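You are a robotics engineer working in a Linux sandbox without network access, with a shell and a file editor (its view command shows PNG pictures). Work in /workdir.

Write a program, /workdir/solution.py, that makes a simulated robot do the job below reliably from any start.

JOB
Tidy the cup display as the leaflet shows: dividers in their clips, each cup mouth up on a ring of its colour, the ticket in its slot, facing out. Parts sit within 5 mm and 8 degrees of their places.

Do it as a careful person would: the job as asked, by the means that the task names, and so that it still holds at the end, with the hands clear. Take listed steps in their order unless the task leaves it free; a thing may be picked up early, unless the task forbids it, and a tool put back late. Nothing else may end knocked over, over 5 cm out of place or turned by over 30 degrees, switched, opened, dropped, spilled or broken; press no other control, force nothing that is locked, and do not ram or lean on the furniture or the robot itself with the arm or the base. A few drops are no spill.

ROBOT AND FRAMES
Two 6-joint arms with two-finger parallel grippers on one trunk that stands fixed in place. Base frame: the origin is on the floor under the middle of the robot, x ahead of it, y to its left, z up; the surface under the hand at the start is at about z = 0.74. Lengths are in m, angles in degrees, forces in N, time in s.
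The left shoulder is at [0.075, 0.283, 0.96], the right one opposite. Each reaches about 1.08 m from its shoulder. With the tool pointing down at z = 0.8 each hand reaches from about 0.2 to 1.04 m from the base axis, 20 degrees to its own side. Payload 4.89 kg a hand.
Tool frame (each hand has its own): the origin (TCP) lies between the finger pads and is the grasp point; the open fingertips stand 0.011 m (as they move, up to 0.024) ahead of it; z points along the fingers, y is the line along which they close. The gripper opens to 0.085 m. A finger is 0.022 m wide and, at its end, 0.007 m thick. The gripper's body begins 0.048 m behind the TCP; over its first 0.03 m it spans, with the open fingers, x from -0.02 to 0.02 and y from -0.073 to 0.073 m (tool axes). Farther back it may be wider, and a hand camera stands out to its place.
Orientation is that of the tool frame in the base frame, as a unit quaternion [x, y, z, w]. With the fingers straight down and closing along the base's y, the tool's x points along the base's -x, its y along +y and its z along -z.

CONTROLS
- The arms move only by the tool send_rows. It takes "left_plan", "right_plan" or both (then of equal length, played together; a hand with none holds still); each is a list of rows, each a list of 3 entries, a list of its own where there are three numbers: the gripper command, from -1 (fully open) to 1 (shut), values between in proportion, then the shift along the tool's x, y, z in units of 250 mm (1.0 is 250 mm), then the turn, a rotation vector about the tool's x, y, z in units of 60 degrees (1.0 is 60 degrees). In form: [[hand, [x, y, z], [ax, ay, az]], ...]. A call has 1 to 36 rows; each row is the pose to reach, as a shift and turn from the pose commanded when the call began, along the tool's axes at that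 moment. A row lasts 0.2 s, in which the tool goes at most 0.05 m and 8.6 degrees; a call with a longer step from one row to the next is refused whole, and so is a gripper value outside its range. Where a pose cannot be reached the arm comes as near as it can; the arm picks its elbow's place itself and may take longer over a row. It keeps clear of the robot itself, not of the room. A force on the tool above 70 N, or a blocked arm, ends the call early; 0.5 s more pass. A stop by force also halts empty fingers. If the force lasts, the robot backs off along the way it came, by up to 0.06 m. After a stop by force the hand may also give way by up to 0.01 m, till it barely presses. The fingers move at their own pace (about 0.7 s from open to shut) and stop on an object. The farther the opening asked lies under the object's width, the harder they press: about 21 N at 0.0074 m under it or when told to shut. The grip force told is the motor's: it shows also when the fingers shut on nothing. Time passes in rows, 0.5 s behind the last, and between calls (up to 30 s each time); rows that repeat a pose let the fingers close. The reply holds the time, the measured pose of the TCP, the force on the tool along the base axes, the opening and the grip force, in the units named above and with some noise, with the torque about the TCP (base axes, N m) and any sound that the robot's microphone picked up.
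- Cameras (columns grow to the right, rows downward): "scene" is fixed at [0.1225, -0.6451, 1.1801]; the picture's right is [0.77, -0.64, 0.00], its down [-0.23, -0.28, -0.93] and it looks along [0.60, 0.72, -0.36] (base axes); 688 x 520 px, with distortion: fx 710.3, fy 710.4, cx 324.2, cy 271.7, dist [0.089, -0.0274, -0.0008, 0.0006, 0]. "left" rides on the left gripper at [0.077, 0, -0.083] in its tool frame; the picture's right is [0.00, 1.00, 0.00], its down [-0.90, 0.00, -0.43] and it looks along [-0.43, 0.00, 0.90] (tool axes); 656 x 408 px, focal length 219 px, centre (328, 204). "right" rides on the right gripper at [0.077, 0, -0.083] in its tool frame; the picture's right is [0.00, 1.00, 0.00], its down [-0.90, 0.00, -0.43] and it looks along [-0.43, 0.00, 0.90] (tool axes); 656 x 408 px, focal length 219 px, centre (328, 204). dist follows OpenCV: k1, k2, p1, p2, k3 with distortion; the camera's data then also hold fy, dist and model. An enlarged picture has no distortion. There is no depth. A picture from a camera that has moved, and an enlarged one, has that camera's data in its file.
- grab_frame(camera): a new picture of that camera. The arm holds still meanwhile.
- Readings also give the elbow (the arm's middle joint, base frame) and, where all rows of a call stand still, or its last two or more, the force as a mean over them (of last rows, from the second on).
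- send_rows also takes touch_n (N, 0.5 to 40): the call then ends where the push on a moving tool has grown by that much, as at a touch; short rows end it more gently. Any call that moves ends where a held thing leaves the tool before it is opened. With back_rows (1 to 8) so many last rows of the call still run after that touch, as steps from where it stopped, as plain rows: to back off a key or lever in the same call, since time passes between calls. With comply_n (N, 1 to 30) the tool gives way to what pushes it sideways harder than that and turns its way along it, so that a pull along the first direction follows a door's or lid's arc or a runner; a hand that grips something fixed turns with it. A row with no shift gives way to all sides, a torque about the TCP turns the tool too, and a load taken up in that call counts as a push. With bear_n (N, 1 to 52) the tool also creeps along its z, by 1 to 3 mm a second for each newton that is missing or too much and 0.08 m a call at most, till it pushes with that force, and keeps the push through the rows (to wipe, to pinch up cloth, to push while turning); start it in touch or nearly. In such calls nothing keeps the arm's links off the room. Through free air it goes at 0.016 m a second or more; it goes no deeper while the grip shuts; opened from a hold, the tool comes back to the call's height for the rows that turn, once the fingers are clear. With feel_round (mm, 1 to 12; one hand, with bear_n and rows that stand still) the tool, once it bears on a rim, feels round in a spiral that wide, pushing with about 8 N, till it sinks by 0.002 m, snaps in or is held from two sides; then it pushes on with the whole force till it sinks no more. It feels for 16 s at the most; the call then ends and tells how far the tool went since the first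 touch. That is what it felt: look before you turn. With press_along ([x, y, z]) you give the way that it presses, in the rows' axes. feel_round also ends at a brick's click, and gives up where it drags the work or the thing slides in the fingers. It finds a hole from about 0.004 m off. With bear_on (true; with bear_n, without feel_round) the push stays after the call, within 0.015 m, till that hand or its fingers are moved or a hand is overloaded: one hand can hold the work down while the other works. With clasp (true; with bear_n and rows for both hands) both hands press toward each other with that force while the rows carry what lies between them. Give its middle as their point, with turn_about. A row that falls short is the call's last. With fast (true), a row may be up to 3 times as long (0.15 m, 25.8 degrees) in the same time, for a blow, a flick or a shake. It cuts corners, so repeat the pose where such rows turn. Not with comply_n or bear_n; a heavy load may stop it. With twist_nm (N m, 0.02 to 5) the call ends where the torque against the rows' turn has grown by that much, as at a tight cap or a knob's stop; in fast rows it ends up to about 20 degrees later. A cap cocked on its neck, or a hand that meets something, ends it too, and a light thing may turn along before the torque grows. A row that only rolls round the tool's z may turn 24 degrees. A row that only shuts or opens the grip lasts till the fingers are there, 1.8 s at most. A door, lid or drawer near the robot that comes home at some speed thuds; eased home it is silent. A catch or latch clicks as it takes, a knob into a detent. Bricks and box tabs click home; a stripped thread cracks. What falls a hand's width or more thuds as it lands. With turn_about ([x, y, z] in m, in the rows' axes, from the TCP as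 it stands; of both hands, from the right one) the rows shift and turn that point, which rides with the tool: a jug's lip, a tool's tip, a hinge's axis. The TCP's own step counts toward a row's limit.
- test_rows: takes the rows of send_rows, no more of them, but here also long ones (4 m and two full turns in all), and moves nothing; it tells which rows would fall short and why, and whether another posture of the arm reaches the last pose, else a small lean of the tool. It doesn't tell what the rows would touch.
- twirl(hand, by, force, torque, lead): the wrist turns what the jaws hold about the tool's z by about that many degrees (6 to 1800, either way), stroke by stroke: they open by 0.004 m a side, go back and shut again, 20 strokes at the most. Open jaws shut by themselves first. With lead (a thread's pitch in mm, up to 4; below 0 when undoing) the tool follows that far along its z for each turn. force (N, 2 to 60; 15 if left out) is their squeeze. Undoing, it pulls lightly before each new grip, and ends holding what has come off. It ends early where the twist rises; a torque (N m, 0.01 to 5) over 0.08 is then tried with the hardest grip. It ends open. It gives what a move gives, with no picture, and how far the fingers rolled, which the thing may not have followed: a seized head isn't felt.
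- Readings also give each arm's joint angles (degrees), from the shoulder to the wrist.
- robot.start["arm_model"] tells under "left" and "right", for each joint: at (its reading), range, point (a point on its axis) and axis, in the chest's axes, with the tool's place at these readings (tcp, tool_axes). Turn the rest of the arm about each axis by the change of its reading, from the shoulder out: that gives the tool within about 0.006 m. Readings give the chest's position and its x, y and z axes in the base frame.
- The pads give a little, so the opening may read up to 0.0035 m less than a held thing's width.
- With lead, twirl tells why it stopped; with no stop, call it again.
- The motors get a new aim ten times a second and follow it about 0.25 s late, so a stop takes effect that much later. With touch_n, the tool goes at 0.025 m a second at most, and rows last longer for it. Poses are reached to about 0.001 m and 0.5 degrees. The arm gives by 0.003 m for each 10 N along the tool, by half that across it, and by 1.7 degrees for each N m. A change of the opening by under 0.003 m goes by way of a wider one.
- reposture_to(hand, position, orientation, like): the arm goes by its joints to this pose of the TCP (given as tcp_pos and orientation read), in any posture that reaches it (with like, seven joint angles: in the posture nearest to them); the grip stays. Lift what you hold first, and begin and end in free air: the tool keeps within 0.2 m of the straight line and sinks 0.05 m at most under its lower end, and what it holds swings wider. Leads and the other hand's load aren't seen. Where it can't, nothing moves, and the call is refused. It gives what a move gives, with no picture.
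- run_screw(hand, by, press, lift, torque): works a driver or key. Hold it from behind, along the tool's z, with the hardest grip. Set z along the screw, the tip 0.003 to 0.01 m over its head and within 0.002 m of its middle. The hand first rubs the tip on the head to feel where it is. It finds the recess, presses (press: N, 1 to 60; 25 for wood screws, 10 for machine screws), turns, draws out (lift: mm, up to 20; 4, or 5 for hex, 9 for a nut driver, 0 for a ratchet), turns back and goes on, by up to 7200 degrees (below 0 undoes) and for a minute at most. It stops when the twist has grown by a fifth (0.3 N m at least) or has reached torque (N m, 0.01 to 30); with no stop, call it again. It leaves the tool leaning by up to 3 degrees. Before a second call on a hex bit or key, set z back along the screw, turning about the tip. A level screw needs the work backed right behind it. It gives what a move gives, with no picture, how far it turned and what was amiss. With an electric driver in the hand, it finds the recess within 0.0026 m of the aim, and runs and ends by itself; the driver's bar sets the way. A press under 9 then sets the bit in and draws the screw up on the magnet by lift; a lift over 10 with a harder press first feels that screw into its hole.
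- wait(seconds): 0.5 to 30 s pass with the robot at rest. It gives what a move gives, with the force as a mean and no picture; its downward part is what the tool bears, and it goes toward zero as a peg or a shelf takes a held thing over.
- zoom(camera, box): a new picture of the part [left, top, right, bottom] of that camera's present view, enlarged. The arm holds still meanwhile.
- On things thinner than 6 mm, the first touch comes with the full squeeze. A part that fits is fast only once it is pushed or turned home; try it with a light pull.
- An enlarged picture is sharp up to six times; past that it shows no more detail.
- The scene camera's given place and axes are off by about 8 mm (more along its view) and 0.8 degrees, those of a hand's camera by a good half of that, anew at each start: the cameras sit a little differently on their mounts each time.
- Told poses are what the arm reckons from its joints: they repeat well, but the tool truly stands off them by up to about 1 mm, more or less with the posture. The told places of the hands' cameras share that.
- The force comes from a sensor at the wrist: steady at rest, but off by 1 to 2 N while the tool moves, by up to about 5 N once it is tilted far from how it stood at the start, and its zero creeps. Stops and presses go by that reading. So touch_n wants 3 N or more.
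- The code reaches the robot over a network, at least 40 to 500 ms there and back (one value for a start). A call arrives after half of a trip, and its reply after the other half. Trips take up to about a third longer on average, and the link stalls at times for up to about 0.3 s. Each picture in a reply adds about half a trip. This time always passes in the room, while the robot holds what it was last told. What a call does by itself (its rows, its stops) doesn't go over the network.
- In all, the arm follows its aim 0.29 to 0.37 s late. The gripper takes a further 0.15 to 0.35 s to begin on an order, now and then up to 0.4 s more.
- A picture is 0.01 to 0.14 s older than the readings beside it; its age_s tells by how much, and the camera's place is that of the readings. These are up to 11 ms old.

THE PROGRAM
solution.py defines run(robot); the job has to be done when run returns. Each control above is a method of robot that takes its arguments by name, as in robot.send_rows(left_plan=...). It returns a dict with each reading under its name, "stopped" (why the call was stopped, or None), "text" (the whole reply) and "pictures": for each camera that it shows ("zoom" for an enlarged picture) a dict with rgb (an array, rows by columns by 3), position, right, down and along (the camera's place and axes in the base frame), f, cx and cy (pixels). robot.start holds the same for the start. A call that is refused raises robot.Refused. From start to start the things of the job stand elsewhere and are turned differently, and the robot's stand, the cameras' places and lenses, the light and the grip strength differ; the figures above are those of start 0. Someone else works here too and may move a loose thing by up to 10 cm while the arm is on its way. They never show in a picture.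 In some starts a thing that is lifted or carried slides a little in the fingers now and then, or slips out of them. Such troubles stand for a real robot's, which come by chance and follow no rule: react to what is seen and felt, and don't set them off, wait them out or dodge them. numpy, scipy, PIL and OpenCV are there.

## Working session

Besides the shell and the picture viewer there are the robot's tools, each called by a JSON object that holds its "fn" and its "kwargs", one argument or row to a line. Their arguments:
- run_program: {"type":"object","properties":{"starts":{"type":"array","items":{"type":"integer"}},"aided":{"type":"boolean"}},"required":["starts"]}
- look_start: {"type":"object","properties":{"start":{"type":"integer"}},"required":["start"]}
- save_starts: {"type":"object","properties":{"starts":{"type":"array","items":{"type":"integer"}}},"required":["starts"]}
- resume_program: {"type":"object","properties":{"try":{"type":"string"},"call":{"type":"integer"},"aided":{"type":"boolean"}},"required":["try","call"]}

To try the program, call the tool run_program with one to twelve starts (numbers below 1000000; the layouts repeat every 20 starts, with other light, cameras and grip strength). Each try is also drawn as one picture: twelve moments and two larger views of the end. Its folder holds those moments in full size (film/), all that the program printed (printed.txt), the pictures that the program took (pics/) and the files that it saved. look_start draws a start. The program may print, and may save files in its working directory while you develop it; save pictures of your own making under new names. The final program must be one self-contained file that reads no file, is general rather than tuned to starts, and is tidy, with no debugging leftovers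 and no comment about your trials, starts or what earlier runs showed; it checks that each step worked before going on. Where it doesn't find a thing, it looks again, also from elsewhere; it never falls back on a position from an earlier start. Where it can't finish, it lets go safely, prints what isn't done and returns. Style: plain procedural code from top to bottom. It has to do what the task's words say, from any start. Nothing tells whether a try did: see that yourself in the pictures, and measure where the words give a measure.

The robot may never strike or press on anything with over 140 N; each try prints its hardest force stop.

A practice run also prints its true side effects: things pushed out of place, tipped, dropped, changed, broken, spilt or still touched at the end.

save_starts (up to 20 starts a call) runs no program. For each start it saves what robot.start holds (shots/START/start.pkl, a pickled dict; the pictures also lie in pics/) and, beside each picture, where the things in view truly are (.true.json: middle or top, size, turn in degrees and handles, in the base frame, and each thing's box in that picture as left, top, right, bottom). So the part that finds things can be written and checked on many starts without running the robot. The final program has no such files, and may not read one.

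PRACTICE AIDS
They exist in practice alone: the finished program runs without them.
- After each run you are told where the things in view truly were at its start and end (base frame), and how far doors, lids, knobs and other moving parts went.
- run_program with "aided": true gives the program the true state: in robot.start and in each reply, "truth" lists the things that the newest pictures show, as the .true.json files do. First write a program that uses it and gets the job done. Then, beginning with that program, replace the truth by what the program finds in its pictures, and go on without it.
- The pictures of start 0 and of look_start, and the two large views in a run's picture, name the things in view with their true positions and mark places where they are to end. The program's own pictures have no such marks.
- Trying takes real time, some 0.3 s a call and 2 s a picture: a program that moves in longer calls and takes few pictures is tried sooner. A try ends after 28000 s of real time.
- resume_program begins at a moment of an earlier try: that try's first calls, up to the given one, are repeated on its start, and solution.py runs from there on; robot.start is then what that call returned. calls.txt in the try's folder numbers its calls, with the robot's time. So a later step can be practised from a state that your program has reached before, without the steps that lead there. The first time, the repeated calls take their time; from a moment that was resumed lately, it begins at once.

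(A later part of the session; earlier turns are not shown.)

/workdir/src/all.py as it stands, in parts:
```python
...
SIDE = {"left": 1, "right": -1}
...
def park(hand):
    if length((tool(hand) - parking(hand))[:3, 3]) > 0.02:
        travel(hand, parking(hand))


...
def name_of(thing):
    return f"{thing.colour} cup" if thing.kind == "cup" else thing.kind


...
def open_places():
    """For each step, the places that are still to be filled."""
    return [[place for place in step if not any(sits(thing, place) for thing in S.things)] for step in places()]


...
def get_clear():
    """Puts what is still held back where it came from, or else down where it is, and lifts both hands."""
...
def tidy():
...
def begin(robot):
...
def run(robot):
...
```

```bash
cd /workdir; cat src/p3_plan.py
```

```text
# ---------------------------------------------------------------- getting about

def solids(*left_out):
    """All that the robot has to keep clear of."""
    things = [thing for thing in S.things if not any(thing is other for other in left_out)]
    table = solid_box(np.eye(4), [0.1, -2, 0], [2, 2, S.table])
    return [table] + S.fixed + S.racks + (shelf_solids() if S.shelf else []) + [solid_of(thing) for thing in things]


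def route(hand, goal, vias, winding, load, obstacles):
    """A path over the vias that keeps just high enough, with its cost. None if there is none."""
    start, end = tool_values(tool(hand)), tool_values(goal)
    end[5] = start[5] + wrapped(end[5] - start[5]) + 360 * winding
    corners = np.array([start[:2], *vias, end[:2]])
    marks = np.r_[0, np.cumsum(length(np.diff(corners, axis=0)) + 1e-6)]
    count = int(max(marks[-1] / 0.025, length((end - start)[3:]) / 7)) + 2
    values = np.linspace(start, end, count)
    for axis in (0, 1):
        values[:, axis] = np.interp(np.linspace(0, marks[-1], count), marks, corners[:, axis])
    poses = tool_pose(values)
    if abs(np.diff(posture(hand, poses)[0][:, 5])).max() > 90:
        return None
    lifts = np.arange(0, 0.34, 0.015)
    ladder = raised(poses[:, None], lifts)
    balls = robot_balls(hand, ladder, max(opening(hand), S.width[hand]))
    if load is not None:
        balls = np.concatenate([balls, placed(ladder, load)], -2)
    blocked = clearance(balls, obstacles, 0.02) < 0.016
    if blocked[:, -1].any():
        return None
    needed = (blocked * (lifts + 0.015)).max(1)
    tops = ndimage.maximum_filter1d(needed, 3)
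    order = np.arange(count)
    tops = (tops - 0.02 * abs(order[:, None] - order)).max(1)
    poses = raised(poses, tops)
    if not reaches(hand, poses, -4)[1:].all() or gap_between_arms(hand, poses[1:], tool(OTHER[hand])).min() < 0.01:
        return None
    return count * 0.025 + tops.sum() * 0.4, poses


def best_route(hand, goal, load=None, left_out=()):
    obstacles = solids(*left_out)
    middle = (tool(hand)[:2, 3] + goal[:2, 3]) / 2
    detours = [[middle + offset] for offset in ([-0.12, 0], [-0.24, 0], [0, 0.15], [0, -0.15], [0.12, 0])]
    best = None
    for vias in [[]] + detours:
        for winding in (0, 1, -1):
            found = route(hand, goal, vias, winding, load, obstacles)
            if found and (best is None or found[0] < best[0]):
                best = found
        if best and best[1][:, 2, 3].max() < max(tool(hand)[2, 3], goal[2, 3]) + 0.1:
            break
    return best[1] if best else None


def free_route(hand, goal, load=None, left_out=()):
    path = best_route(hand, goal, load, left_out)
    if path is None:
        raise Trouble(f"the {hand} hand has no free way")
    return path


def travel(hand, goal):
    """Takes the empty hand over all that stands in between to the goal."""
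    path = free_route(hand, goal)
    if path[0][2, 3] > tool(hand)[2, 3] + 0.002:
        move(hand, path[0])
    move(hand, *path[1:], path[-1], goal, step=0.045)


def parking(hand):
    return tool_pose([0.42, 0.5 * SIDE[hand], S.table + 0.27, 0, 0, 0])


def park(hand):
    if length((tool(hand) - parking(hand))[:3, 3]) > 0.02:
        travel(hand, parking(hand))


def roomy(hand, poses):
    """Which poses the hand can go to with room to spare, also for the other hand to set down what it holds."""
    good = reaches(hand, poses, 3) & (gap_between_arms(hand, poses, tool(OTHER[hand])) > 0.03)
    if S.holding:
        good &= gap_between_arms(hand, poses, S.holding.goal @ S.holding.hold) > 0.035
    return good & (clearance(robot_balls(hand, poses, S.width[hand]), solids()) > 0.02)


def viewpoints(hand, target, distances):
    """The free poses whose camera has the target clear of the fingers, and from which side each sees it."""
    spin, lean_x, lean_y, aside, distance = grid(np.arange(-180, 180, 30), [-22, 0, 22], [-25, 0, 22],
                                                 [-0.8, -0.4, 0, 0.4, 0.8], distances).reshape(-1, 5).T
    sight = unit(np.c_[np.full_like(aside, -0.14), aside, np.ones_like(aside)])
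    poses = shift(target) @ about("z", spin) @ TOOL_DOWN @ about("x", lean_x) @ about("y", lean_y)
    poses = poses @ shift(-CAMERA[:3, 3] - sight * distance[:, None])
    poses = poses[roomy(hand, poses)]
    return poses, unit((poses @ CAMERA)[:, :3, 3] - target)


def aim_camera(hand, target, sides, distance=0.24):
    """Brings the hand's camera to see the target from as near to one of the sides as it can. False if it can't at all."""
    poses, seen_from = viewpoints(hand, target, [distance, 1.25 * distance])
    astray = np.degrees(np.arccos(np.clip(seen_from @ unit(np.array(sides, float)).T, -1, 1))).min(1)
    rolls = abs(posture(hand, poses)[0][:, 5] - posture(hand, tool(hand))[0][5])
    cost = astray + 0.1 * rolls + 0.15 * tilt(poses @ TOOL_DOWN) + 60 * length((poses @ CAMERA)[:, :3, 3] - target)
    for pose in poses[np.argsort(cost)[:5]]:
        if best_route(hand, pose) is not None:
            travel(hand, pose)
            return True
    return False


def look_at(hand, target, sides, distance=0.24):
    if not aim_camera(hand, target, sides, distance):
        raise Trouble(f"the {hand} hand can't get a view")
    return look(hand)


# ---------------------------------------------------------------- choosing grasps

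def rim_grips():
    """Ways to pinch a cup's wall at the rim, one finger inside. Even the hardest squeeze does no harm there."""
    grips, depth = [], 0.021
    for lean, flip in product((0, -10, 10, -20, 20), (0, 180)):
        sin, cos = np.sin(np.radians(lean)), np.cos(np.radians(lean))
        span = FINGER_WIDTH / 2 * (1 / cos + cos) + depth * abs(sin)
        inward = span ** 2 / (16 * CUP_RIM)
        aside = (depth - FINGER_WIDTH / 2 * abs(sin) / cos) * sin / 2
        wall = shift([0, cup_radius(CUP_HALF) - inward, CUP_HALF]) @ about("x", -CUP_SLOPE) @ TOOL_DOWN
        pose = wall @ shift([-aside, 0, 0]) @ about("y", lean) @ shift((depth - finger_tip(0)) * UP) @ about("z", flip)
        grips.append(SimpleNamespace(pose=pose, cost=abs(lean) * 0.1, open=0.02, span=0))
    return grips


def body_grips(leans):
    """Ways to hold a cup gently across its body, with the tool leaning so far from its mouth."""
    grips = []
    for (depth, gap, cost), lean in product(((0.013, 0.067, 0), (0.008, 0.059, 2)), (*leans, *np.negative(leans))):
        width = 2 * cup_radius(0.002 + FINGER_WIDTH / 2 / np.sin(np.radians(abs(lean))))
        pose = shift(0.002 * UP) @ TOOL_DOWN @ about("y", lean) @ shift((depth - finger_tip(width)) * UP)
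        grips.append(SimpleNamespace(pose=pose, cost=cost + abs(abs(lean) - 60) * 0.03, open=gap, span=width))
    return grips


def plate_grips(kind):
    height, width = {"divider": (0.035, 0.022), "ticket": (0.027, 0.014)}[kind]
    leans = {"divider": (0, -10, 10, -20, 20, -28, 28), "ticket": (0, -10, 10, -20, 20)}[kind]
    return [SimpleNamespace(pose=shift(height * UP) @ TOOL_DOWN @ about("y", lean), cost=abs(lean) * 0.08, open=width, span=0)
            for lean in leans]


def ease(hand, poses, width, obstacles):
    """How good each pose is to come down to and go up from; -inf where that can't be done."""
    scores = np.full(len(poses), -np.inf)
    good = np.flatnonzero(reaches(hand, poses) & reaches(hand, raised(poses, 0.07)))
    balls = robot_balls(hand, raised(poses[good, None], np.array([0, 0.015, 0.035, 0.06])), width)
    gaps = clearance(balls, obstacles[1:], 0.012).min(1)
    above = (balls[..., 2] - balls[..., 3]).min((1, 2)) > S.table + 0.004
    apart = gap_between_arms(hand, raised(poses[good], 0.07), parking(OTHER[hand]))
    strain = sum(~reaches(hand, raised(poses[good], 0.07), spare) for spare in (5, 12)) + (apart < 0.12)
    merit = 2.5 * np.log(np.maximum(gaps, 1e-4) / 0.012) - 0.6 * strain
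    scores[good] = np.where(above & (gaps > 0.0015) & (apart > 0.04), merit, -np.inf)
    return scores


def roll_of(hand, poses):
    return posture(hand, poses)[0][..., 5]


def best_transfer(thing, grips, goals, costs=0):
    """The best hand, hold and goal to take the thing to one of the goal poses. None if there is none.

    After troubles in a row the choice is shaken, so that the same way isn't tried for ever.
    """
    obstacles = solids(thing)
    spins = about("z", np.arange(0, 360, 10 if thing.kind == "cup" and abs(thing.pose[2, 2]) > 0.95 else 180))
    best = None
    for hand, grip in product(SIDE, grips):
        holds = spins @ grip.pose
        picks = ease(hand, thing.pose @ holds, grip.open, obstacles) - grip.cost - S.setbacks * S.chance.random(len(holds))
        if picks.max() <= (best.score if best else -np.inf):
            continue
        ends = goals @ (holds if thing.kind == "ticket" else holds[:1])[:, None]
        puts, rolls = np.array([ease(hand, poses, grip.open, obstacles) for poses in ends]), roll_of(hand, ends)
        turns = abs(roll_of(hand, thing.pose @ holds)[:, None] - rolls)
        scores = picks[:, None] + puts - costs - 0.006 * turns - 0.002 * abs(rolls)
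        pick, put = np.unravel_index(scores.argmax(), scores.shape)
        if scores.max() > (best.score if best else -np.inf):
            goal = ends[min(pick, len(ends) - 1), put] @ inverse(holds[pick])
            best = SimpleNamespace(score=scores.max(), thing=thing, hand=hand, grip=grip, hold=holds[pick], goal=goal, final=True)
    return best


def spun(poses, step):
    """The poses turned every way about the vertical through each."""
    poses = np.reshape(poses, (-1, 1, 4, 4))
    spots = shift(poses[..., :3, 3])
    return (spots @ about("z", np.arange(0, 360, step)) @ inverse(spots) @ poses).reshape(-1, 4, 4)


def free_spots(cup, hands, goal):
    """Spots on the table with room all round that the hands reach, and what each costs in way."""
    spots = grid(np.arange(*S.area[0], 0.025), np.arange(*S.area[1], 0.025), [S.table + CUP_HALF]).reshape(-1, 3)
    room = np.min([distance_to(solid, spots) for solid in solids(cup)[1:]], axis=0)
    way = length(spots - cup.pose[:3, 3]) + 0.6 * length(spots - goal[:3, 3])
    costs = 6 * way + 40 * np.maximum(0.1 - room, 0)
    handy = np.any([reaches(hand, raised(shift(spots) @ TOOL_DOWN, 0.1), 10) for hand in hands], axis=0)
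    costs[(room < 0.055) | ~handy] = np.inf
    chosen = []
    for index in np.argsort(costs):
        if costs[index] < np.inf and len(chosen) < 10 and (length(spots[chosen] - spots[index]) > 0.07).all():
            chosen.append(index)
    return shift(spots[chosen] * [1, 1, 0]), costs[chosen]


def ease_of_any(hands, goals, grips, cup):
    obstacles = solids(cup)
    return np.max([ease(hand, goals @ grip.pose, grip.open, obstacles) for hand, grip in product(hands, grips)], axis=0)


def plan_cup(cup, goal):
    """The next move of a cup: onto its ring, else upright onto a free spot, else lying onto one."""
    top = rim_grips()
    upright = cup.pose[2, 2] > 0.95
    plan = best_transfer(cup, top, spun(goal, 10)) if upright else None
    if plan:
        return plan
    hands = [hand for hand in SIDE if ease_of_any([hand], spun(goal, 10), top, cup).max() > -np.inf]
    spots, costs = free_spots(cup, hands, goal)
    if not len(spots):
        return None
    standing, _, lying = (spun(spots @ rest, 30) for rest in resting_poses(S.table)[:3])
    costs = np.repeat(costs, 12)
    leans = [lean for lean in (60, 53, 67, 46, 74, 82, 90, 100, 112, 124, 136) if abs(lean - tilt(cup.pose)) < 65]
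    grips = top if upright else body_grips(leans)
    plan = best_transfer(cup, grips, standing, costs + 4)
    if not plan and not upright:
        plan = best_transfer(cup, grips, lying, costs + 12 - ease_of_any(SIDE, lying, body_grips([46]), cup))
    if plan:
        plan.final = False
    return plan
```

```bash
cd /workdir; cat src/p4_job.py
```

```text
# ---------------------------------------------------------------- taking stock

def name_of(thing):
    return f"{thing.colour} cup" if thing.kind == "cup" else thing.kind


def things_like(model):
    return [thing for thing in S.things if name_of(thing) == name_of(model)]


def hiding(thing):
    """What may stand between a camera and the thing."""
    return shelf_solids() + S.racks + [solid_of(other) for other in S.things if other is not thing]


def round_of_views(hand, poses):
    park(OTHER[hand])
    views = []
    for pose in poses[roomy(hand, poses)]:
        travel(hand, pose)
        views.append(look(hand))
    return views


def shelf_views(hand):
    """Views of the shelf that differ much in where the camera is and how it is turned."""
    park(OTHER[hand])
    poses, sides = viewpoints(hand, S.shelf.pose[:3, 3], [0.29])
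    spins = np.array([tool_values(pose)[5] for pose in poses])
    handy = (abs(spins) < 95) & (sides[:, 2] > 0.75)
    if handy.sum() < 5:
        raise Trouble(f"the {hand} hand can't get a view of the shelf")
    poses, spins = poses[handy], spins[handy]
    traits = np.c_[poses[:, :3, :3].reshape(-1, 9), 2 * sides[handy]]
    chosen = [sides[handy, 2].argmax()]
    while len(chosen) < 5:
        chosen.append(length(traits[:, None] - traits[chosen]).min(1).argmax())
    return round_of_views(hand, poses[sorted(chosen, key=lambda index: spins[index])])


def table_views(hand, again=False):
    """Views of the hand's side of the table; again takes them from other places."""
    x, y = S.shelf.pose[:2, 3]
    spots = [(-0.22, 0.1, 0.22, 0), (-0.2, 0.3, 0.22, 0), (0, 0.36, 0.22, 0), (0, 0.1, 0.22, 0), (0.18, 0.3, 0.33, 0)]
    if again:
        spots = [(-0.3, 0.02, 0.25, 0), (-0.1, 0.03, 0.2, 0), (0.03, 0.2, 0.2, 60), (-0.15, 0.45, 0.28, 60), (0.1, 0.45, 0.33, 0)]
    values = [[np.clip(x + ahead, 0.36, 0.83), y + aside * SIDE[hand], S.table + up, 0, 0, spin * SIDE[hand]]
              for ahead, aside, up, spin in spots]
    return round_of_views(hand, tool_pose(values))


def find_shelf():
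    """Seeks the shelf in the first pictures, then from other places above the table."""
    views = [view_of(hand, S.robot.start["pictures"][hand]) for hand in SIDE]
    spots = [(x, y) for y in (0, 0.2, -0.2) for x in (0.66, 0.52, 0.78)]
    while True:
        found = [shelf for shelf in map(search_shelf, views) if shelf]
        if found:
            S.shelf = max(found, key=lambda shelf: shelf.likeness)
            face_shelf(views)
            return
        if not spots:
            raise Trouble("the shelf is nowhere to be seen")
        x, y = spots.pop(0)
        views = round_of_views("left" if y >= 0 else "right", tool_pose([[x, y, S.table + 0.32, 0, 0, 0]]))


def follow_shelf(views):
    """Keeps the shelf's pose up to date by the rings that show. False if they are not where they were."""
    covers = shelf_solids() + [solid_of(thing) for thing in S.things]
    shelf = fit(S.shelf, views, [0.01, 0.01, 0, 0, 0, 2], covers, reaches=(0.004, 0.002))
    if shelf.expected < 60:
        return True
    change = length(carried(shelf.pose, RINGS) - carried(S.shelf.pose, RINGS)).max()
    if shelf.seen > 0.6 and change > 0.002:
        if S.holding and S.holding.final:
            S.holding.goal = shelf.pose @ inverse(S.shelf.pose) @ S.holding.goal
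        S.shelf = shelf
    return shelf.seen > 0.45


def refit(thing, views):
    """The thing as the views show it near where it was, or None."""
    if thing.kind == "cup":
        found = settle_cup(thing, views, hiding(thing))
    else:
        found = fit(thing, views, [0.005, 0.005, 0.001, 5, 0.5, 2], hiding(thing), reaches=(0.006, 0.004, 0.0025), frame=thing.pose)
    return found if found.seen > 0.5 else None


def take_stock(views):
    """Brings the list of things up to date. Returns whether all of them were found."""
    if not follow_shelf(views):
        found = [shelf for shelf in map(search_shelf, views) if shelf]
        if found:
            S.shelf = fit(max(found, key=lambda shelf: shelf.likeness), views, [0.01, 0.01, 0, 0, 0, 3])
            face_shelf(views)
    refits = [(thing, refit(thing, views)) for thing in S.things]
    S.things = [thing for thing, found in refits if found]
    for thing, found in refits:
        if found:
            thing.pose = found.pose
    for kind, count in (("divider", 2), ("ticket", 1)):
        known = [thing for thing in S.things if thing.kind == kind]
        for plate in search_plates(kind, views, hiding(None)) if len(known) < count else []:
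            apart = all(length(plate.pose[:2, 3] - thing.pose[:2, 3]) > 0.02 for thing in S.things)
            if len(known) < count and plate.seen > 0.55 and apart:
                known.append(plate)
                S.things.append(plate)
                S.racks += rack_under(plate)
    for colour in CUP_COLOURS:
        wanted = S.ring_colours.count(colour) - sum(name_of(thing) == colour + " cup" for thing in S.things)
        if wanted > 0:
            S.things += search_cups(colour, views, wanted, S.things)
    return len(S.things) == len(RINGS) + 3


def leaning_wall(foot, left, right):
    return solid_box(foot, [-0.002, right, 0], [0.3, left, LEAFLET_LENGTH])


def mark_off():
    """Bounds the work by the leaflet and by where parts have been; whatever lies to either side is to be passed over."""
    S.spots += [thing.pose[:3, 3] for thing in S.things] + list(carried(S.shelf.pose, 2 * RINGS))
    low, high = np.min(S.spots, axis=0) - 0.07, np.max(S.spots, axis=0) + 0.07
    x, y = S.leaflet[:2, 3]
    S.area = [(max(low[0] - 0.05, 0.33), x), (low[1] + 0.15, high[1] - 0.05)]
    S.fixed = [leaning_wall(S.leaflet, LEAFLET_WIDTH / 2 + 0.008, -LEAFLET_WIDTH / 2 - 0.008),
               leaning_wall(S.leaflet, 2, high[1] + 0.04 - y), leaning_wall(S.leaflet, low[1] - y, -2),
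               solid_box(np.eye(4), [0.4, high[1] + 0.04, 0], [2, 2, S.table + 0.13]),
               solid_box(np.eye(4), [0.4, -2, 0], [2, low[1], S.table + 0.13])]


def look_round(views=()):
    """Takes stock, and where something is missing looks again from elsewhere."""
    views = list(views) or [view for hand in SIDE for view in table_views(hand)]
    if not take_stock(views):
        take_stock(views + [view for hand in SIDE for view in table_views(hand, again=True)])
    mark_off()


def get_to_know():
    """Finds the shelf, sets the cameras true by it, and finds the leaflet and the parts."""
    S.fixed = [solid_box(np.eye(4), [0.2, -2, 0], [2, 2, S.table + 0.11])]
    find_shelf()
    S.fixed.append(leaning_wall(shift([S.shelf.pose[0, 3] + 0.13, 0, S.table]) @ about("y", 20), 2, -2))
    close, wide = [], []
    for hand in SIDE:
        close += shelf_views(hand)
        wide += table_views(hand)
    if calibrate(close) > 0.8:
        raise Trouble("the pictures of the shelf don't agree")
    face_shelf(close)
    S.ring_colours = ring_colours(close)
    S.leaflet = find_leaflet(close + wide)
    look_round(close + wide)


# ---------------------------------------------------------------- where things belong

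def places():
    """The places on the shelf in the leaflet's order, step by step."""
    rise = PLATE_HALF["divider"][2]
    clips = [SimpleNamespace(kind="divider", spot=shift([0, y, rise])) for y in (CLIP_Y, -CLIP_Y)]
    rings = [SimpleNamespace(kind="cup", colour=colour, spot=shift(ring + CUP_HALF * UP)) for ring, colour in zip(RINGS, S.ring_colours)]
    slot = SimpleNamespace(kind="ticket", spot=shift([SLOT_X, 0, PLATE_HALF["ticket"][2]]) @ about("z", 90))
    return [clips, rings[:3], rings[3:6], rings[6:], [slot]]


def sits(thing, place):
    """Whether the thing is at the place, with room for what the cameras can't tell."""
    if name_of(thing) != name_of(place):
        return False
    off = inverse(S.shelf.pose @ place.spot) @ thing.pose
    if thing.kind == "cup":
        return length(off[:3, 3]) < 0.004 and tilt(off) < 5
    facing = abs(off[1, 1]) if thing.kind == "divider" else off[1, 1]
    return (abs(off[:3, 3]) < [0.0035, 0.005, 0.003]).all() and abs(off[2, 0]) < 0.05 and facing > np.cos(np.radians(7.5))


def open_places():
    """For each step, the places that are still to be filled."""
    return [[place for place in step if not any(sits(thing, place) for thing in S.things)] for step in places()]


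def spare_things(place):
    """The things that could fill the place; one that is nearly there already goes before all others."""
    spare = [thing for thing in things_like(place) if not any(sits(thing, other) for step in places() for other in step)]
    goal = (S.shelf.pose @ place.spot)[:3, 3]
    return [thing for thing in spare if length(thing.pose[:3, 3] - goal) < 0.03] or spare


# ---------------------------------------------------------------- picking and placing

def check_scene(view, left_out):
    """Raises Trouble if a cup that should show in the view is not there."""
    for cup in S.things:
        if cup is not left_out and cup.kind == "cup" and length(cup.pose[:3, 3] - camera(view)[:3, 3]) < 0.3:
            found = fit(cup, [view], np.zeros(6), hiding(cup), reaches=(0.003,))
            if found.expected > 34 and found.seen < 0.2:
                raise Trouble(f"a {name_of(cup)} is not where it was")


def lose(thing, how):
    """Strikes the thing off the list, so that it is sought anew."""
    S.things = [other for other in S.things if other is not thing]
    if S.holding and S.holding.thing is thing:
        S.holding = None
    return Trouble(f"the {name_of(thing)} {how}")


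def gripping(plan):
    """Whether the fingers stand apart as on something thin, or press as on a cup's body."""
    if not plan.grip.span:
        return 0.0008 < opening(plan.hand) < 0.012
    forces = []
    for _ in range(3):
        S.reading = S.robot.wait(seconds=0.5)
        forces.append(squeeze(plan.hand))
    return np.mean(forces) > 0.45


def see_held_cup(plan):
    """Makes sure by a picture that the cup is in the fingers, and notes if it has slid down in them."""
    cup, view = plan.thing, look(plan.hand)
    found = fit(cup, [view], [0.002, 0.0005, 0.002, 0.5, 4, 0], frame=tool(plan.hand))
    if found.seen < 0.45:
        raise lose(cup, "has left the fingers")
    sag = cup.pose[2, 3] - found.pose[2, 3]
    if sag > 0.002 and not plan.grip.span:
        cup.pose = raised(cup.pose, -sag)
        plan.hold = inverse(cup.pose) @ tool(plan.hand)
    return view


def close_on(plan):
    """Shuts the fingers. A cup's body would be crushed, so there they close by steps and stop at the first touch."""
    for width in plan.grip.span + np.arange(0.0035, -0.004, -0.001) if plan.grip.span else [0]:
        set_fingers(plan.hand, width)
        if gripping(plan):
            return
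    raise Trouble(f"the fingers found no {name_of(plan.thing)}")


def between_pads(hold):
    """The hold on a plate, with the plate brought flat into the plane between the pads."""
    flip = about("z", 0 if hold[1, 1] > 0 else 180)
    hold = flip @ hold
    lean = np.degrees(np.arctan2(-hold[0, 2], -hold[2, 2]))
    return flip @ shift(hold[:3, 3] * [1, 0, 1]) @ about("y", lean) @ TOOL_DOWN


def bear(plan, path, step):
    """Moves with the load. Returns False if the move ended at a loss of touch though the load is still there."""
    stopped = follow(plan.hand, path, step)
    if stopped and "left the tool" not in stopped:
        raise Trouble(f"a move with the {name_of(plan.thing)} ended early ({stopped})")
    plan.thing.pose = tool(plan.hand) @ inverse(plan.hold)
    if not plan.grip.span and not gripping(plan):
        raise lose(plan.thing, "has left the fingers")
    if plan.grip.span and stopped:
        see_held_cup(plan)
    return not stopped


def take(plan):
    """Goes to the thing, looks at it once more, grips it and lifts it a little."""
    thing, hand = plan.thing, plan.hand
    park(OTHER[hand])
    S.width[hand] = plan.grip.open
    travel(hand, raised(thing.pose @ plan.hold, 0.06))
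    view = look(hand)
    if thing.kind == "cup":
        found = fit_cup(thing, [view], hiding(thing))
    else:
        found = fit(thing, [view], [0, 0.004, 0, 0, 0, 1], hiding(thing), reaches=(0.005, 0.0025), frame=thing.pose)
    if found.seen < 0.45 or length(found.pose[:3, 3] - thing.pose[:3, 3]) > 0.005:
        raise lose(thing, "is not where it was")
    check_scene(view, thing)
    thing.pose = plan.origin = found.pose
    pick = thing.pose @ plan.hold
    move(hand, raised(pick, 0.05))
    move(hand, pick, touch_n=6)
    close_on(plan)
    plan.hold = inverse(thing.pose) @ tool(hand)
    if thing.kind != "cup":
        plan.hold = between_pads(plan.hold)
    S.holding = plan
    if bear(plan, [raised(tool(hand), 0.02)], 0.01) and plan.grip.span:
        see_held_cup(plan)


def carry(plan):
    """Brings what is held to a little above its goal."""
    for _ in range(6):
        load = placed(inverse(plan.hold), thing_balls(plan.thing))
        path = free_route(plan.hand, raised(plan.goal @ plan.hold, 0.02), load, [plan.thing])
        if bear(plan, path[:1], 0.025) and bear(plan, [*path[1:], path[-1]], 0.03):
            return
    raise Trouble(f"the fingers keep losing touch with the {name_of(plan.thing)}")


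def let_go(plan):
    """Opens the fingers, draws the hand up and looks at what it left."""
    thing, hand = plan.thing, plan.hand
    thing.pose = tool(hand) @ inverse(plan.hold)
    S.holding = None
    set_fingers(hand, plan.grip.open)
    move(hand, raised(tool(hand), 0.06), step=0.015)
    return look(hand)


def set_down_cup(plan):
    cup, hand, put = plan.thing, plan.hand, plan.goal @ plan.hold
    for _ in range(4):
        if bear(plan, [raised(put, 0.02)], 0.015):
            break
    for _ in range(3):
        if "left the tool" not in (follow(hand, [raised(put, -0.0003)], touch_n=6) or ""):
            break
    view = let_go(plan)
    cup.pose = plan.goal
    found = fit_cup(cup, [view], hiding(cup))
    if found.seen < 0.45:
        raise lose(cup, "did not stay as it was set down")
    cup.pose = found.pose


def move_cup(plan):
    take(plan)
    carry(plan)
    view = see_held_cup(plan)
    if plan.final and not follow_shelf([view]):
        raise Trouble("the shelf is not where it was")
    check_scene(view, plan.thing)
    set_down_cup(plan)


def place_cup(plan):
    """Moves a cup as planned. One that comes to stand a little off its ring is set once more."""
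    move_cup(plan)
    if plan.final and length(plan.thing.pose[:3, 3] - plan.goal[:3, 3]) > 0.0025:
        plan = best_transfer(plan.thing, rim_grips(), spun(plan.goal, 10))
        if plan:
            move_cup(plan)


def face_views(hand, plate):
    """Views of both faces of a plate."""
    park(OTHER[hand])
    return [look_at(hand, plate.pose[:3, 3], [0.6 * side * plate.pose[:3, 1] + 0.8 * UP], 0.22) for side in (1, -1)]


def read_ticket(ticket):
    """Looks at both faces and turns the ticket's frame so that its y points out of the printed one."""
    hand = "left" if ticket.pose[1, 3] > 0 else "right"
    views = face_views(hand, ticket)
    found = refit(ticket, views)
    if not found:
        raise lose(ticket, "is not where it was")
    face = grid(np.linspace(-0.027, 0.027, 28), [0], np.linspace(-0.006, 0.016, 12)).reshape(-1, 3)
    plain = [plan_map(view, view.shows["red"], carried(found.pose, face + [0, 0.002 * side, 0]))[0].mean() for view, side in zip(views, (1, -1))]
    if abs(plain[0] - plain[1]) < 0.1:
        raise Trouble("the ticket's print can't be made out")
    ticket.pose = found.pose @ about("z", 0 if plain[0] < plain[1] else 180)


def see_held_plate(plan, watching):
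    """Finds how the plate lies in the fingers by now, also with the other hand's camera if that is watching."""
    plate, hand = plan.thing, plan.hand
    views = [look(hand)] + ([look(OTHER[hand])] if watching else [])
    plate.pose = tool(hand) @ inverse(plan.hold)
    found = fit(plate, views, [0.004, 0, 0.006, 0, 4, 0], hiding(plate), reaches=(0.014, 0.008, 0.004, 0.0025), frame=tool(hand))
    if found.seen > 0.6 and watching:
        plate.pose, plan.hold = found.pose, inverse(found.pose) @ tool(hand)
    if plan.final and not follow_shelf(views):
        raise Trouble("the shelf is not where it was")


def set_in_plate(plan):
    """Lowers a divider or the ticket in from above while the other hand watches.

    A divider barely fits between the shelf's walls, so it goes in short of the back wall and then down along it.
    """
    plate, hand, helper = plan.thing, plan.hand, OTHER[plan.hand]
    sides = [0.75 * side * plate.pose[:3, 1] + 0.66 * UP for side in ((1,) if plate.kind == "ticket" else (1, -1))]
    watching = aim_camera(helper, plate.pose[:3, 3], sides)
    lip = 0.046 if plate.kind == "divider" else SLOT_DEPTH + 0.012
    walled, aside = plate.kind == "divider" and plan.final, 0.0
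    for along in (0, 0, 0.0012, -0.0012, 0.0024, -0.0024, 0.0036, -0.0036):
        for _ in range(3):
            see_held_plate(plan, watching)
            lengthwise = S.shelf.pose[:3, 0] if walled else plan.goal[:3, 0]
            put = shift((along + 0.001 * walled) * lengthwise + aside * plan.goal[:3, 1]) @ plan.goal @ plan.hold
            entry = shift(lip * UP - 0.004 * walled * lengthwise) @ put
            off = inverse(entry) @ tool(hand)
            bear(plan, [raised(entry, max(tool(hand)[2, 3] - entry[2, 3], 0)), entry], 0.015)
            if length(off[:3, 3]) < 0.003:
                break
        if walled:
            bear(plan, 2 * [raised(entry, 0.034 - lip)] + 2 * [raised(put, 0.034)], 0.003)
        calm = wrist_force(hand)
        follow(hand, [raised(put, -0.003)], touch_n=7)
        if tool(hand)[2, 3] - put[2, 3] < 0.002:
            break
        aside += np.clip((wrist_force(hand) - calm) @ plan.goal[:3, 1] * 0.0002, -0.0008, 0.0008)
        bear(plan, [raised(put, lip)], 0.015)
    else:
        raise Trouble(f"the {plate.kind} does not go in")
    view = let_go(plan)
    found = refit(plate, [view, look(helper)])
    if not found:
        raise lose(plate, "did not stay in")
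    plate.pose = found.pose


def place_plate(plan):
    take(plan)
    carry(plan)
    set_in_plate(plan)


def fill_one(step):
    """Makes the next move toward filling one of the step's places."""
    for place in step:
        goal, spare = S.shelf.pose @ place.spot, spare_things(place)
        if place.kind == "cup":
            plans = [plan_cup(cup, goal) for cup in spare if cup.pose[2, 2] > 0.95]
            plans = plans if any(plans) else [plan_cup(cup, goal) for cup in spare]
        else:
            for ticket in spare if place.kind == "ticket" else []:
                read_ticket(ticket)
            goals = goal @ about("z", [0] if place.kind == "ticket" else [0, 180])
            plans = [best_transfer(plate, plate_grips(place.kind), goals) for plate in spare]
        if any(plans):
            plan = max(filter(None, plans), key=lambda plan: plan.score)
            return place_cup(plan) if place.kind == "cup" else place_plate(plan)
    raise Trouble(f"no way was found to bring a {name_of(step[0])} to its place")


def get_clear():
    """Puts what is still held back where it came from, or else down where it is, and lifts both hands."""
    plan = S.holding
    try:
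        if plan:
            plan.goal, plan.final = plan.origin, False
            carry(plan)
            (set_down_cup if plan.thing.kind == "cup" else set_in_plate)(plan)
    except Trouble:
        if S.holding:
            follow(plan.hand, [raised(tool(plan.hand), -0.25)], touch_n=5)
    S.holding = None
    for hand in SIDE:
        if tool(hand)[2, 3] < S.table + 0.2:
            set_fingers(hand, max(S.width[hand], min(OPEN, opening(hand) + 0.012)))
            follow(hand, [raised(tool(hand), S.table + 0.2 - tool(hand)[2, 3])], step=0.02)


def inspect_shelf():
    """Looks the finished shelf over."""
    hand = "left" if S.shelf.pose[1, 3] > 0 else "right"
    park(OTHER[hand])
    sides = [UP] + [S.shelf.pose[:3, :3] @ side for side in ([-0.6, 0.3, 0.8], [-0.6, -0.3, 0.8])]
    views = [look_at(hand, S.shelf.pose[:3, 3] + 0.04 * UP, [side]) for side in sides]
    if not take_stock(views):
        look_round()


def tidy():
    get_to_know()
    for _ in range(70):
        try:
            if not any(open_places()):
                inspect_shelf()
            steps = [step for step in open_places() if step]
            if not steps:
                return
            fill_one(steps[0])
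            S.setbacks = 0
        except Trouble as trouble:
            S.setbacks += 1
            if S.setbacks > 5:
                raise
            print(f"Looking round again: {trouble}.")
            get_clear()
            look_round()


def begin(robot):
    S.robot, S.reading = robot, robot.start
    S.width = {hand: OPEN for hand in SIDE}
    S.mount = {hand: np.eye(4) for hand in SIDE}
    S.white, S.table, S.shelf, S.ring_colours, S.holding = {}, 0.74, None, [], None
    S.things, S.fixed, S.racks, S.spots = [], [], [], []
    S.setbacks, S.chance = 0, np.random.default_rng(0)


def run(robot):
    begin(robot)
    try:
        tidy()
    except (Trouble, robot.Refused) as trouble:
        print(f"Giving up: {trouble}.")
        get_clear()
    for hand in SIDE:
        park(hand)
    left = [name_of(place) for step in open_places() for place in step]
    print("Not done: " + ", ".join(left) if left else "The display is tidy.")
```

```bash
cd /workdir; python3 - <<'E'
p='src/p4_job.py'
s=open(p).read()
old=s[s.index("def run(robot):"):]
new='''def run(robot):
    begin(robot)
    try:
        tidy()
    except (Trouble, robot.Refused) as trouble:
        print(f"Giving up: {trouble}.")
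    try:
        get_clear()
        for hand in SIDE:
            park(hand)
    except (Trouble, robot.Refused) as trouble:
        print(f"The hands stay where they are: {trouble}.")
    left = [name_of(place) for step in open_places() for place in step]
    print("Not done: " + ", ".join(left) if left else "The display is tidy.")
'''
open(p,'w').write(s.replace(old,new))
E
tools/build.sh; python3 tools/lint.py src/all.py; cat dev/wrap.py dev/spies.py dev/run_full.py dev/run_drop.py dev/resume.py dev/cases.py dev/off.py
```

```text
1481 solution.py
shadows gripper_balls {'x'}
shadows thing_balls {'x', 'y'}
shadows clearance {'solids'}
shadows in_sight {'solids'}
unused local shelf_outline {'eye', 'shelf'}
shadows find_edges {'solids'}
shadows fit {'solids', 'reaches'}
shadows find_leaflet {'x', 'y'}
shadows settle_cup {'x', 'y'}
shadows table_views {'x', 'y'}
shadows find_shelf {'x', 'y'}
shadows mark_off {'x', 'y'}
shadows places {'y'}
unused set()


# ---- dev only
import pickle, time, traceback
np.set_printoptions(precision=4, suppress=True, linewidth=200)
LOG = []
TRUTH = {}
LOGFILE = open('log.pkl', 'wb')
NOTES = open('notes.txt', 'w', buffering=1)
def note(*a):
    print(f"[c{S.robot.calls} v{len(LOG)-1} t{S.reading['time']:.0f}]", *a, file=NOTES)
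_view_of = view_of
def view_of(hand, picture):
    LOG.append(None); pickle.dump(dict(hand=hand, pic={k: v for k, v in picture.items() if k != 'rgb'}, png=cv2.imencode('.png', picture['rgb'])[1],
                    reading={k: v for k, v in S.reading.items() if k not in ('pictures', 'arm_model', 'truth', 'text')},
                    truth=TRUTH.get('last'), mount=dict(S.mount), stage=getattr(S, 'stage', ''),
                    state=pickle.dumps({k: v for k, v in vars(S).items() if k not in ('robot', 'reading')}), call=getattr(S.robot, 'calls', 0)), LOGFILE); LOGFILE.flush()
    v = _view_of(hand, picture); v.index = len(LOG) - 1
    return v
def _things(r):
    t = r.get('truth')
    return t['things'] if isinstance(t, dict) else t
class Spy:
    def __init__(self, robot):
        self.robot, self.start, self.Refused, self.calls = robot, robot.start, robot.Refused, 0
        TRUTH['last'] = _things(robot.start)
    def __getattr__(self, name):
        def call(**kw):
            r = getattr(self.robot, name)(**kw); self.calls += 1
            if r.get('truth') and name == 'grab_frame': TRUTH['last'] = _things(r)
            if name != 'grab_frame':
                extra = [l for l in r['text'].split('\n') if l and not l.startswith(('time:', 'left_', 'right_', 'chest', 'left joints', 'right joints', 'truth'))]
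                if extra or r['stopped']: note("   !!", r['stopped'], [e[:160] for e in extra])
            return r
        return call
def dump():
    LOGFILE.close()
def vs_truth(thing, pose=None):
    pose = thing.pose if pose is None else pose
    key = {'cup': getattr(thing, 'colour', '') + ' paper cup', 'divider': 'shelf divider', 'ticket': 'cup price ticket'}[thing.kind]
    ts = [t for t in TRUTH.get('last') or [] if t['name'] == key]
    own = f"at {np.round(pose[:3,3]*1000,1)} tilt {tilt(pose):.1f}"
    if not ts: return own
    t = min(ts, key=lambda t: length(np.array(t['centre']) - pose[:3, 3]))
    return own + f" | err {np.round((pose[:3,3]-t['centre'])*1000,1)} true tilt {t['tilt']} yaw {t['yaw']}"
S.stage = ''
def _spy(name, before=None, after=None):
    f = globals()[name]
    def g(*a, **k):
        S.stage = name
        if before: before(*a, **k)
        r = f(*a, **k)
        if after: after(r, *a, **k)
        return r
    globals()[name] = g
_spy('take', lambda p: note('== TAKE', name_of(p.thing), p.hand, f"lean {tilt(p.grip.pose @ TOOL_DOWN):.0f} final {int(p.final)} goal {np.round(p.goal[:3,3],3)} tilt {tilt(p.goal):.0f} score {p.score:.1f}", vs_truth(p.thing)),
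     lambda r, p: note('   gripped', opening(p.hand), squeeze(p.hand), 'under', round((p.grip.span - S.width[p.hand]) * 1000, 1)))
_spy('see_held_plate', None, lambda r, p, *a: note('   held', a, opening(p.hand), squeeze(p.hand), vs_truth(p.thing)))
_spy('let_go', lambda p: note('   letgo', opening(p.hand), squeeze(p.hand), wrist_force(p.hand), np.round(((tool(p.hand) @ inverse(p.hold))[:3,3]-p.goal[:3,3])*1000,1)))
_spy('set_down_cup', None, lambda r, p: note('   done', vs_truth(p.thing), np.round((p.thing.pose[:3,3]-p.goal[:3,3])*1000,1)))
_spy('set_in_plate', None, lambda r, p: note('   done', vs_truth(p.thing), np.round((inverse(p.goal) @ p.thing.pose)[:3,3]*1000,1)))
_spy('take_stock', None, lambda r, v: note('STOCK', r, len(S.things), [(name_of(t), np.round(t.pose[:3,3],3).tolist(), round(float(tilt(t.pose)))) for t in S.things]))
_spy('calibrate', None, lambda r, v: note('calib', r, S.shelf.pose[:3,3], heading(S.shelf.pose[:3,0])))
_spy('get_clear', lambda: note('TROUBLE', traceback.format_exc(limit=-2)[-500:].replace('\n', ' | ')))
_spy('shelf_views'); _spy('table_views'); _spy('read_ticket'); _spy('inspect_shelf'); _spy('carry')
_fit = fit
def fit(thing, views, *a, **k):
    r = _fit(thing, views, *a, **k)
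    if len(views) <= 2 and S.stage not in ('take_stock', 'shelf_views') and (thing.kind != 'cup' or np.any(a[0])) and hasattr(S.robot, 'calls'):
        note(f"      fit {thing.kind} seen {r.seen:.2f}/{r.expected} moved {np.round((r.pose[:3,3]-thing.pose[:3,3])*1000,1)} {length(rotation_of(inverse(thing.pose) @ r.pose)):.1f}")
    return r
_run = run
def end_check():
    T = TRUTH.get('last')
    if not T: return
    sh = [t for t in T if t['name'] == 'cup display shelf']
    if not sh: return
    yaw = sh[0]['yaw'] + 90; own = heading(S.shelf.pose[:3, 0])
    if abs(wrapped(own - yaw)) < 0.7: yaw = own
    F = shift([*sh[0]['centre'][:2], 0.752]) @ about('z', yaw) @ shift([0.0087, 0, 0])
    out = []
    for step in places():
        for p in step:
            key = {'cup': getattr(p, 'colour', '') + ' paper cup', 'divider': 'shelf divider', 'ticket': 'cup price ticket'}[p.kind]
            ts = [t for t in T if t['name'] == key]
            g = (F @ p.spot)[:3, 3]
            if not ts: out.append('?'); continue
            t = min(ts, key=lambda t: length(np.array(t['centre']) - g))
            out.append(f"{length(np.array(t['centre']) - g) * 1000:.1f}" + (f"/{t['tilt']}" if t['tilt'] else '') + (f"y{wrapped(t['yaw'] - yaw - 90):.0f}" if p.kind == 'ticket' else ''))
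    print('END', ' '.join(out))
def run(robot):
    t0 = time.time()
    try:
        _run(Spy(robot))
        end_check()
    except Exception:
        traceback.print_exc()
    import resource
    print('sim', S.reading['time'], 'real', round(time.time() - t0), 'calls', S.robot.calls, 'views', len(LOG), 'MB', resource.getrusage(resource.RUSAGE_SELF).ru_maxrss // 1024)
    dump()
def drop(plan, rng):
    take(plan)
    load = placed(inverse(plan.hold), thing_balls(plan.thing))
    path = free_route(plan.hand, raised(plan.goal @ plan.hold, 0.02), load, [plan.thing])
    k = int(rng.uniform(0.08, 0.95) * len(path))
    bear(plan, path[:1], 0.025); bear(plan, path[1:k + 1], 0.03)
    S.width[plan.hand] = 0.012
    follow(plan.hand, [path[k], path[min(k + 1, len(path) - 1)], path[min(k + 1, len(path) - 1)]])
    lose(plan.thing, ''); get_clear()
    S.stage = 'dropped'
    first = len(LOG)
    for hand in SIDE: table_views(hand)
    key = 'divider' if plan.thing.kind == 'divider' else 'ticket'
    print('DROP', key, f'{k}/{len(path)}', 'call', S.robot.calls, 'views', first, len(LOG))
def run(robot):
    begin(Spy(robot))
    rng = np.random.default_rng(int(robot.start['pictures']['left']['rgb'].astype(int).sum()))
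    try:
        get_to_know()
        clips, slot = places()[0], places()[-1][0]
        ticket = things_like(slot)[0]
        ticket.pose = ticket.pose @ about('z', 0 if ticket.pose[1, 1] > 0 else 180)
        second = rng.random() < 0.5
        if second: fill_one(clips)
        place = open_places()[0][0]
        plans = [best_transfer(p, plate_grips('divider'), S.shelf.pose @ place.spot @ about('z', [0, 180])) for p in spare_things(place)]
        drop(max(filter(None, plans), key=lambda p: p.score), rng)
        A_check = globals().__setitem__('check_scene', lambda *a: None)
        plan = best_transfer(ticket, plate_grips('ticket'), S.shelf.pose @ slot.spot @ about('z', [0]))
        if plan and second: drop(plan, rng)
    except Exception:
        print(traceback.format_exc(limit=-1))
    dump()
def restore(robot, run, call):
    f = open(f'/workdir/runs/{run}/log.pkl', 'rb'); best = None
    try:
        while True:
            e = pickle.load(f)
            if e['call'] <= call: best = e
    except EOFError: pass
    begin(Spy(robot)); vars(S).update(pickle.loads(best['state']))
    S.reading = dict(best['reading'], **{k: v for k, v in robot.start.items() if k != 'pictures'})
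    return best
def truth_of(name, near):
    return min((t for t in TRUTH['last'] if name in t['name']), key=lambda t: length(np.array(t['centre']) - near))
CASES=[('025_start0','divider',75,23),('025_start2','divider',97,30),('026_start1','divider',99,31),('026_start3','divider',75,23),('026_start4','divider',97,30),('026_start5','divider',75,23),('026_start6','divider',75,23),('026_start7','divider',97,30),('026_start8','divider',75,23),('026_start9','divider',97,30),('026_start10','divider',75,23),('026_start19','divider',97,30),
('026_start1','ticket',132,42),('026_start4','ticket',130,41),('026_start7','ticket',130,41),('026_start9','ticket',130,41),('026_start19','ticket',130,41)]
import sys,pickle,json,time,glob
sys.path.insert(0,'/workdir/src')
import all as A
from all import *
np.set_printoptions(precision=3,suppress=True,linewidth=190)
_L={}
def log(run):
    if run not in _L:
        f=open(f'/workdir/runs/{run}/log.pkl','rb');L=[]
        try:
            while True:L.append(pickle.load(f))
        except EOFError:pass
        _L[run]=L[0] if isinstance(L[0],list) else L
    return _L[run]
def at(run,i,state=True):
    """view i of a run, with the program's state as it was then"""
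    L=log(run);e=L[i]
    if not hasattr(S,'robot'):begin(SimpleNamespace(start=L[0]['reading']))
    if state:vars(S).update(pickle.loads(e['state']))
    S.reading=e['reading']
    v=view_of(e['hand'],dict(e['pic'],rgb=cv2.imdecode(e['png'],1)));v.e=e;v.stage=e['stage'];v.index=i
    return v
def load(run,upto=None,mounts=False):
    L=log(run)[:upto]
    begin(SimpleNamespace(start=L[0]['reading']));V=[]
    for e in L:
        S.reading=e['reading'];v=view_of(e['hand'],dict(e['pic'],rgb=cv2.imdecode(e['png'],1)));v.e=e;v.stage=e['stage'];V.append(v)
    if mounts:S.mount=L[-1]['mount']
    return V
def truths(V):
    return list({(t['name'],tuple(t['centre'])):t for v in V for t in v.e['truth'] or []}.values())
def calibrated(run):
    V=load(run);near=[v for v in V if v.stage=='shelf']
    S.shelf=next(s for s in map(search_shelf,near) if s);calibrate(near);face_shelf(near)
    return [v for v in V if v.stage]
def image(v):return cv2.imdecode(v.e['png'],1)[:,:,::-1].copy()
def draw(v,things,solids=(),scale=1):
    im=cv2.resize(image(v),None,fx=scale,fy=scale,interpolation=cv2.INTER_CUBIC)
    for t in things:
        pts,pl,there=find_edges(v,t,0.0025,solids);ok=there&(abs(edge_misses(v,t.pose,pts,pl))<2)
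        for uv,o in zip(project(v,carried(t.pose,pts))[0],ok):cv2.circle(im,tuple(((uv+.5)*scale).astype(int).tolist()),2,(0,255,255) if o else (255,0,255),-1)
    return im
def sheet(ims,cols,name):
    ims=list(ims)
    while len(ims)%cols:ims.append(np.zeros_like(ims[0]))
    cv2.imwrite(f'/workdir/view/{name}.png',np.vstack([np.hstack(ims[i:i+cols]) for i in range(0,len(ims),cols)]))
def label(im,text):
    im=im.copy();cv2.putText(im,str(text),(4,18),0,0.6,(0,0,255),2);return im
```

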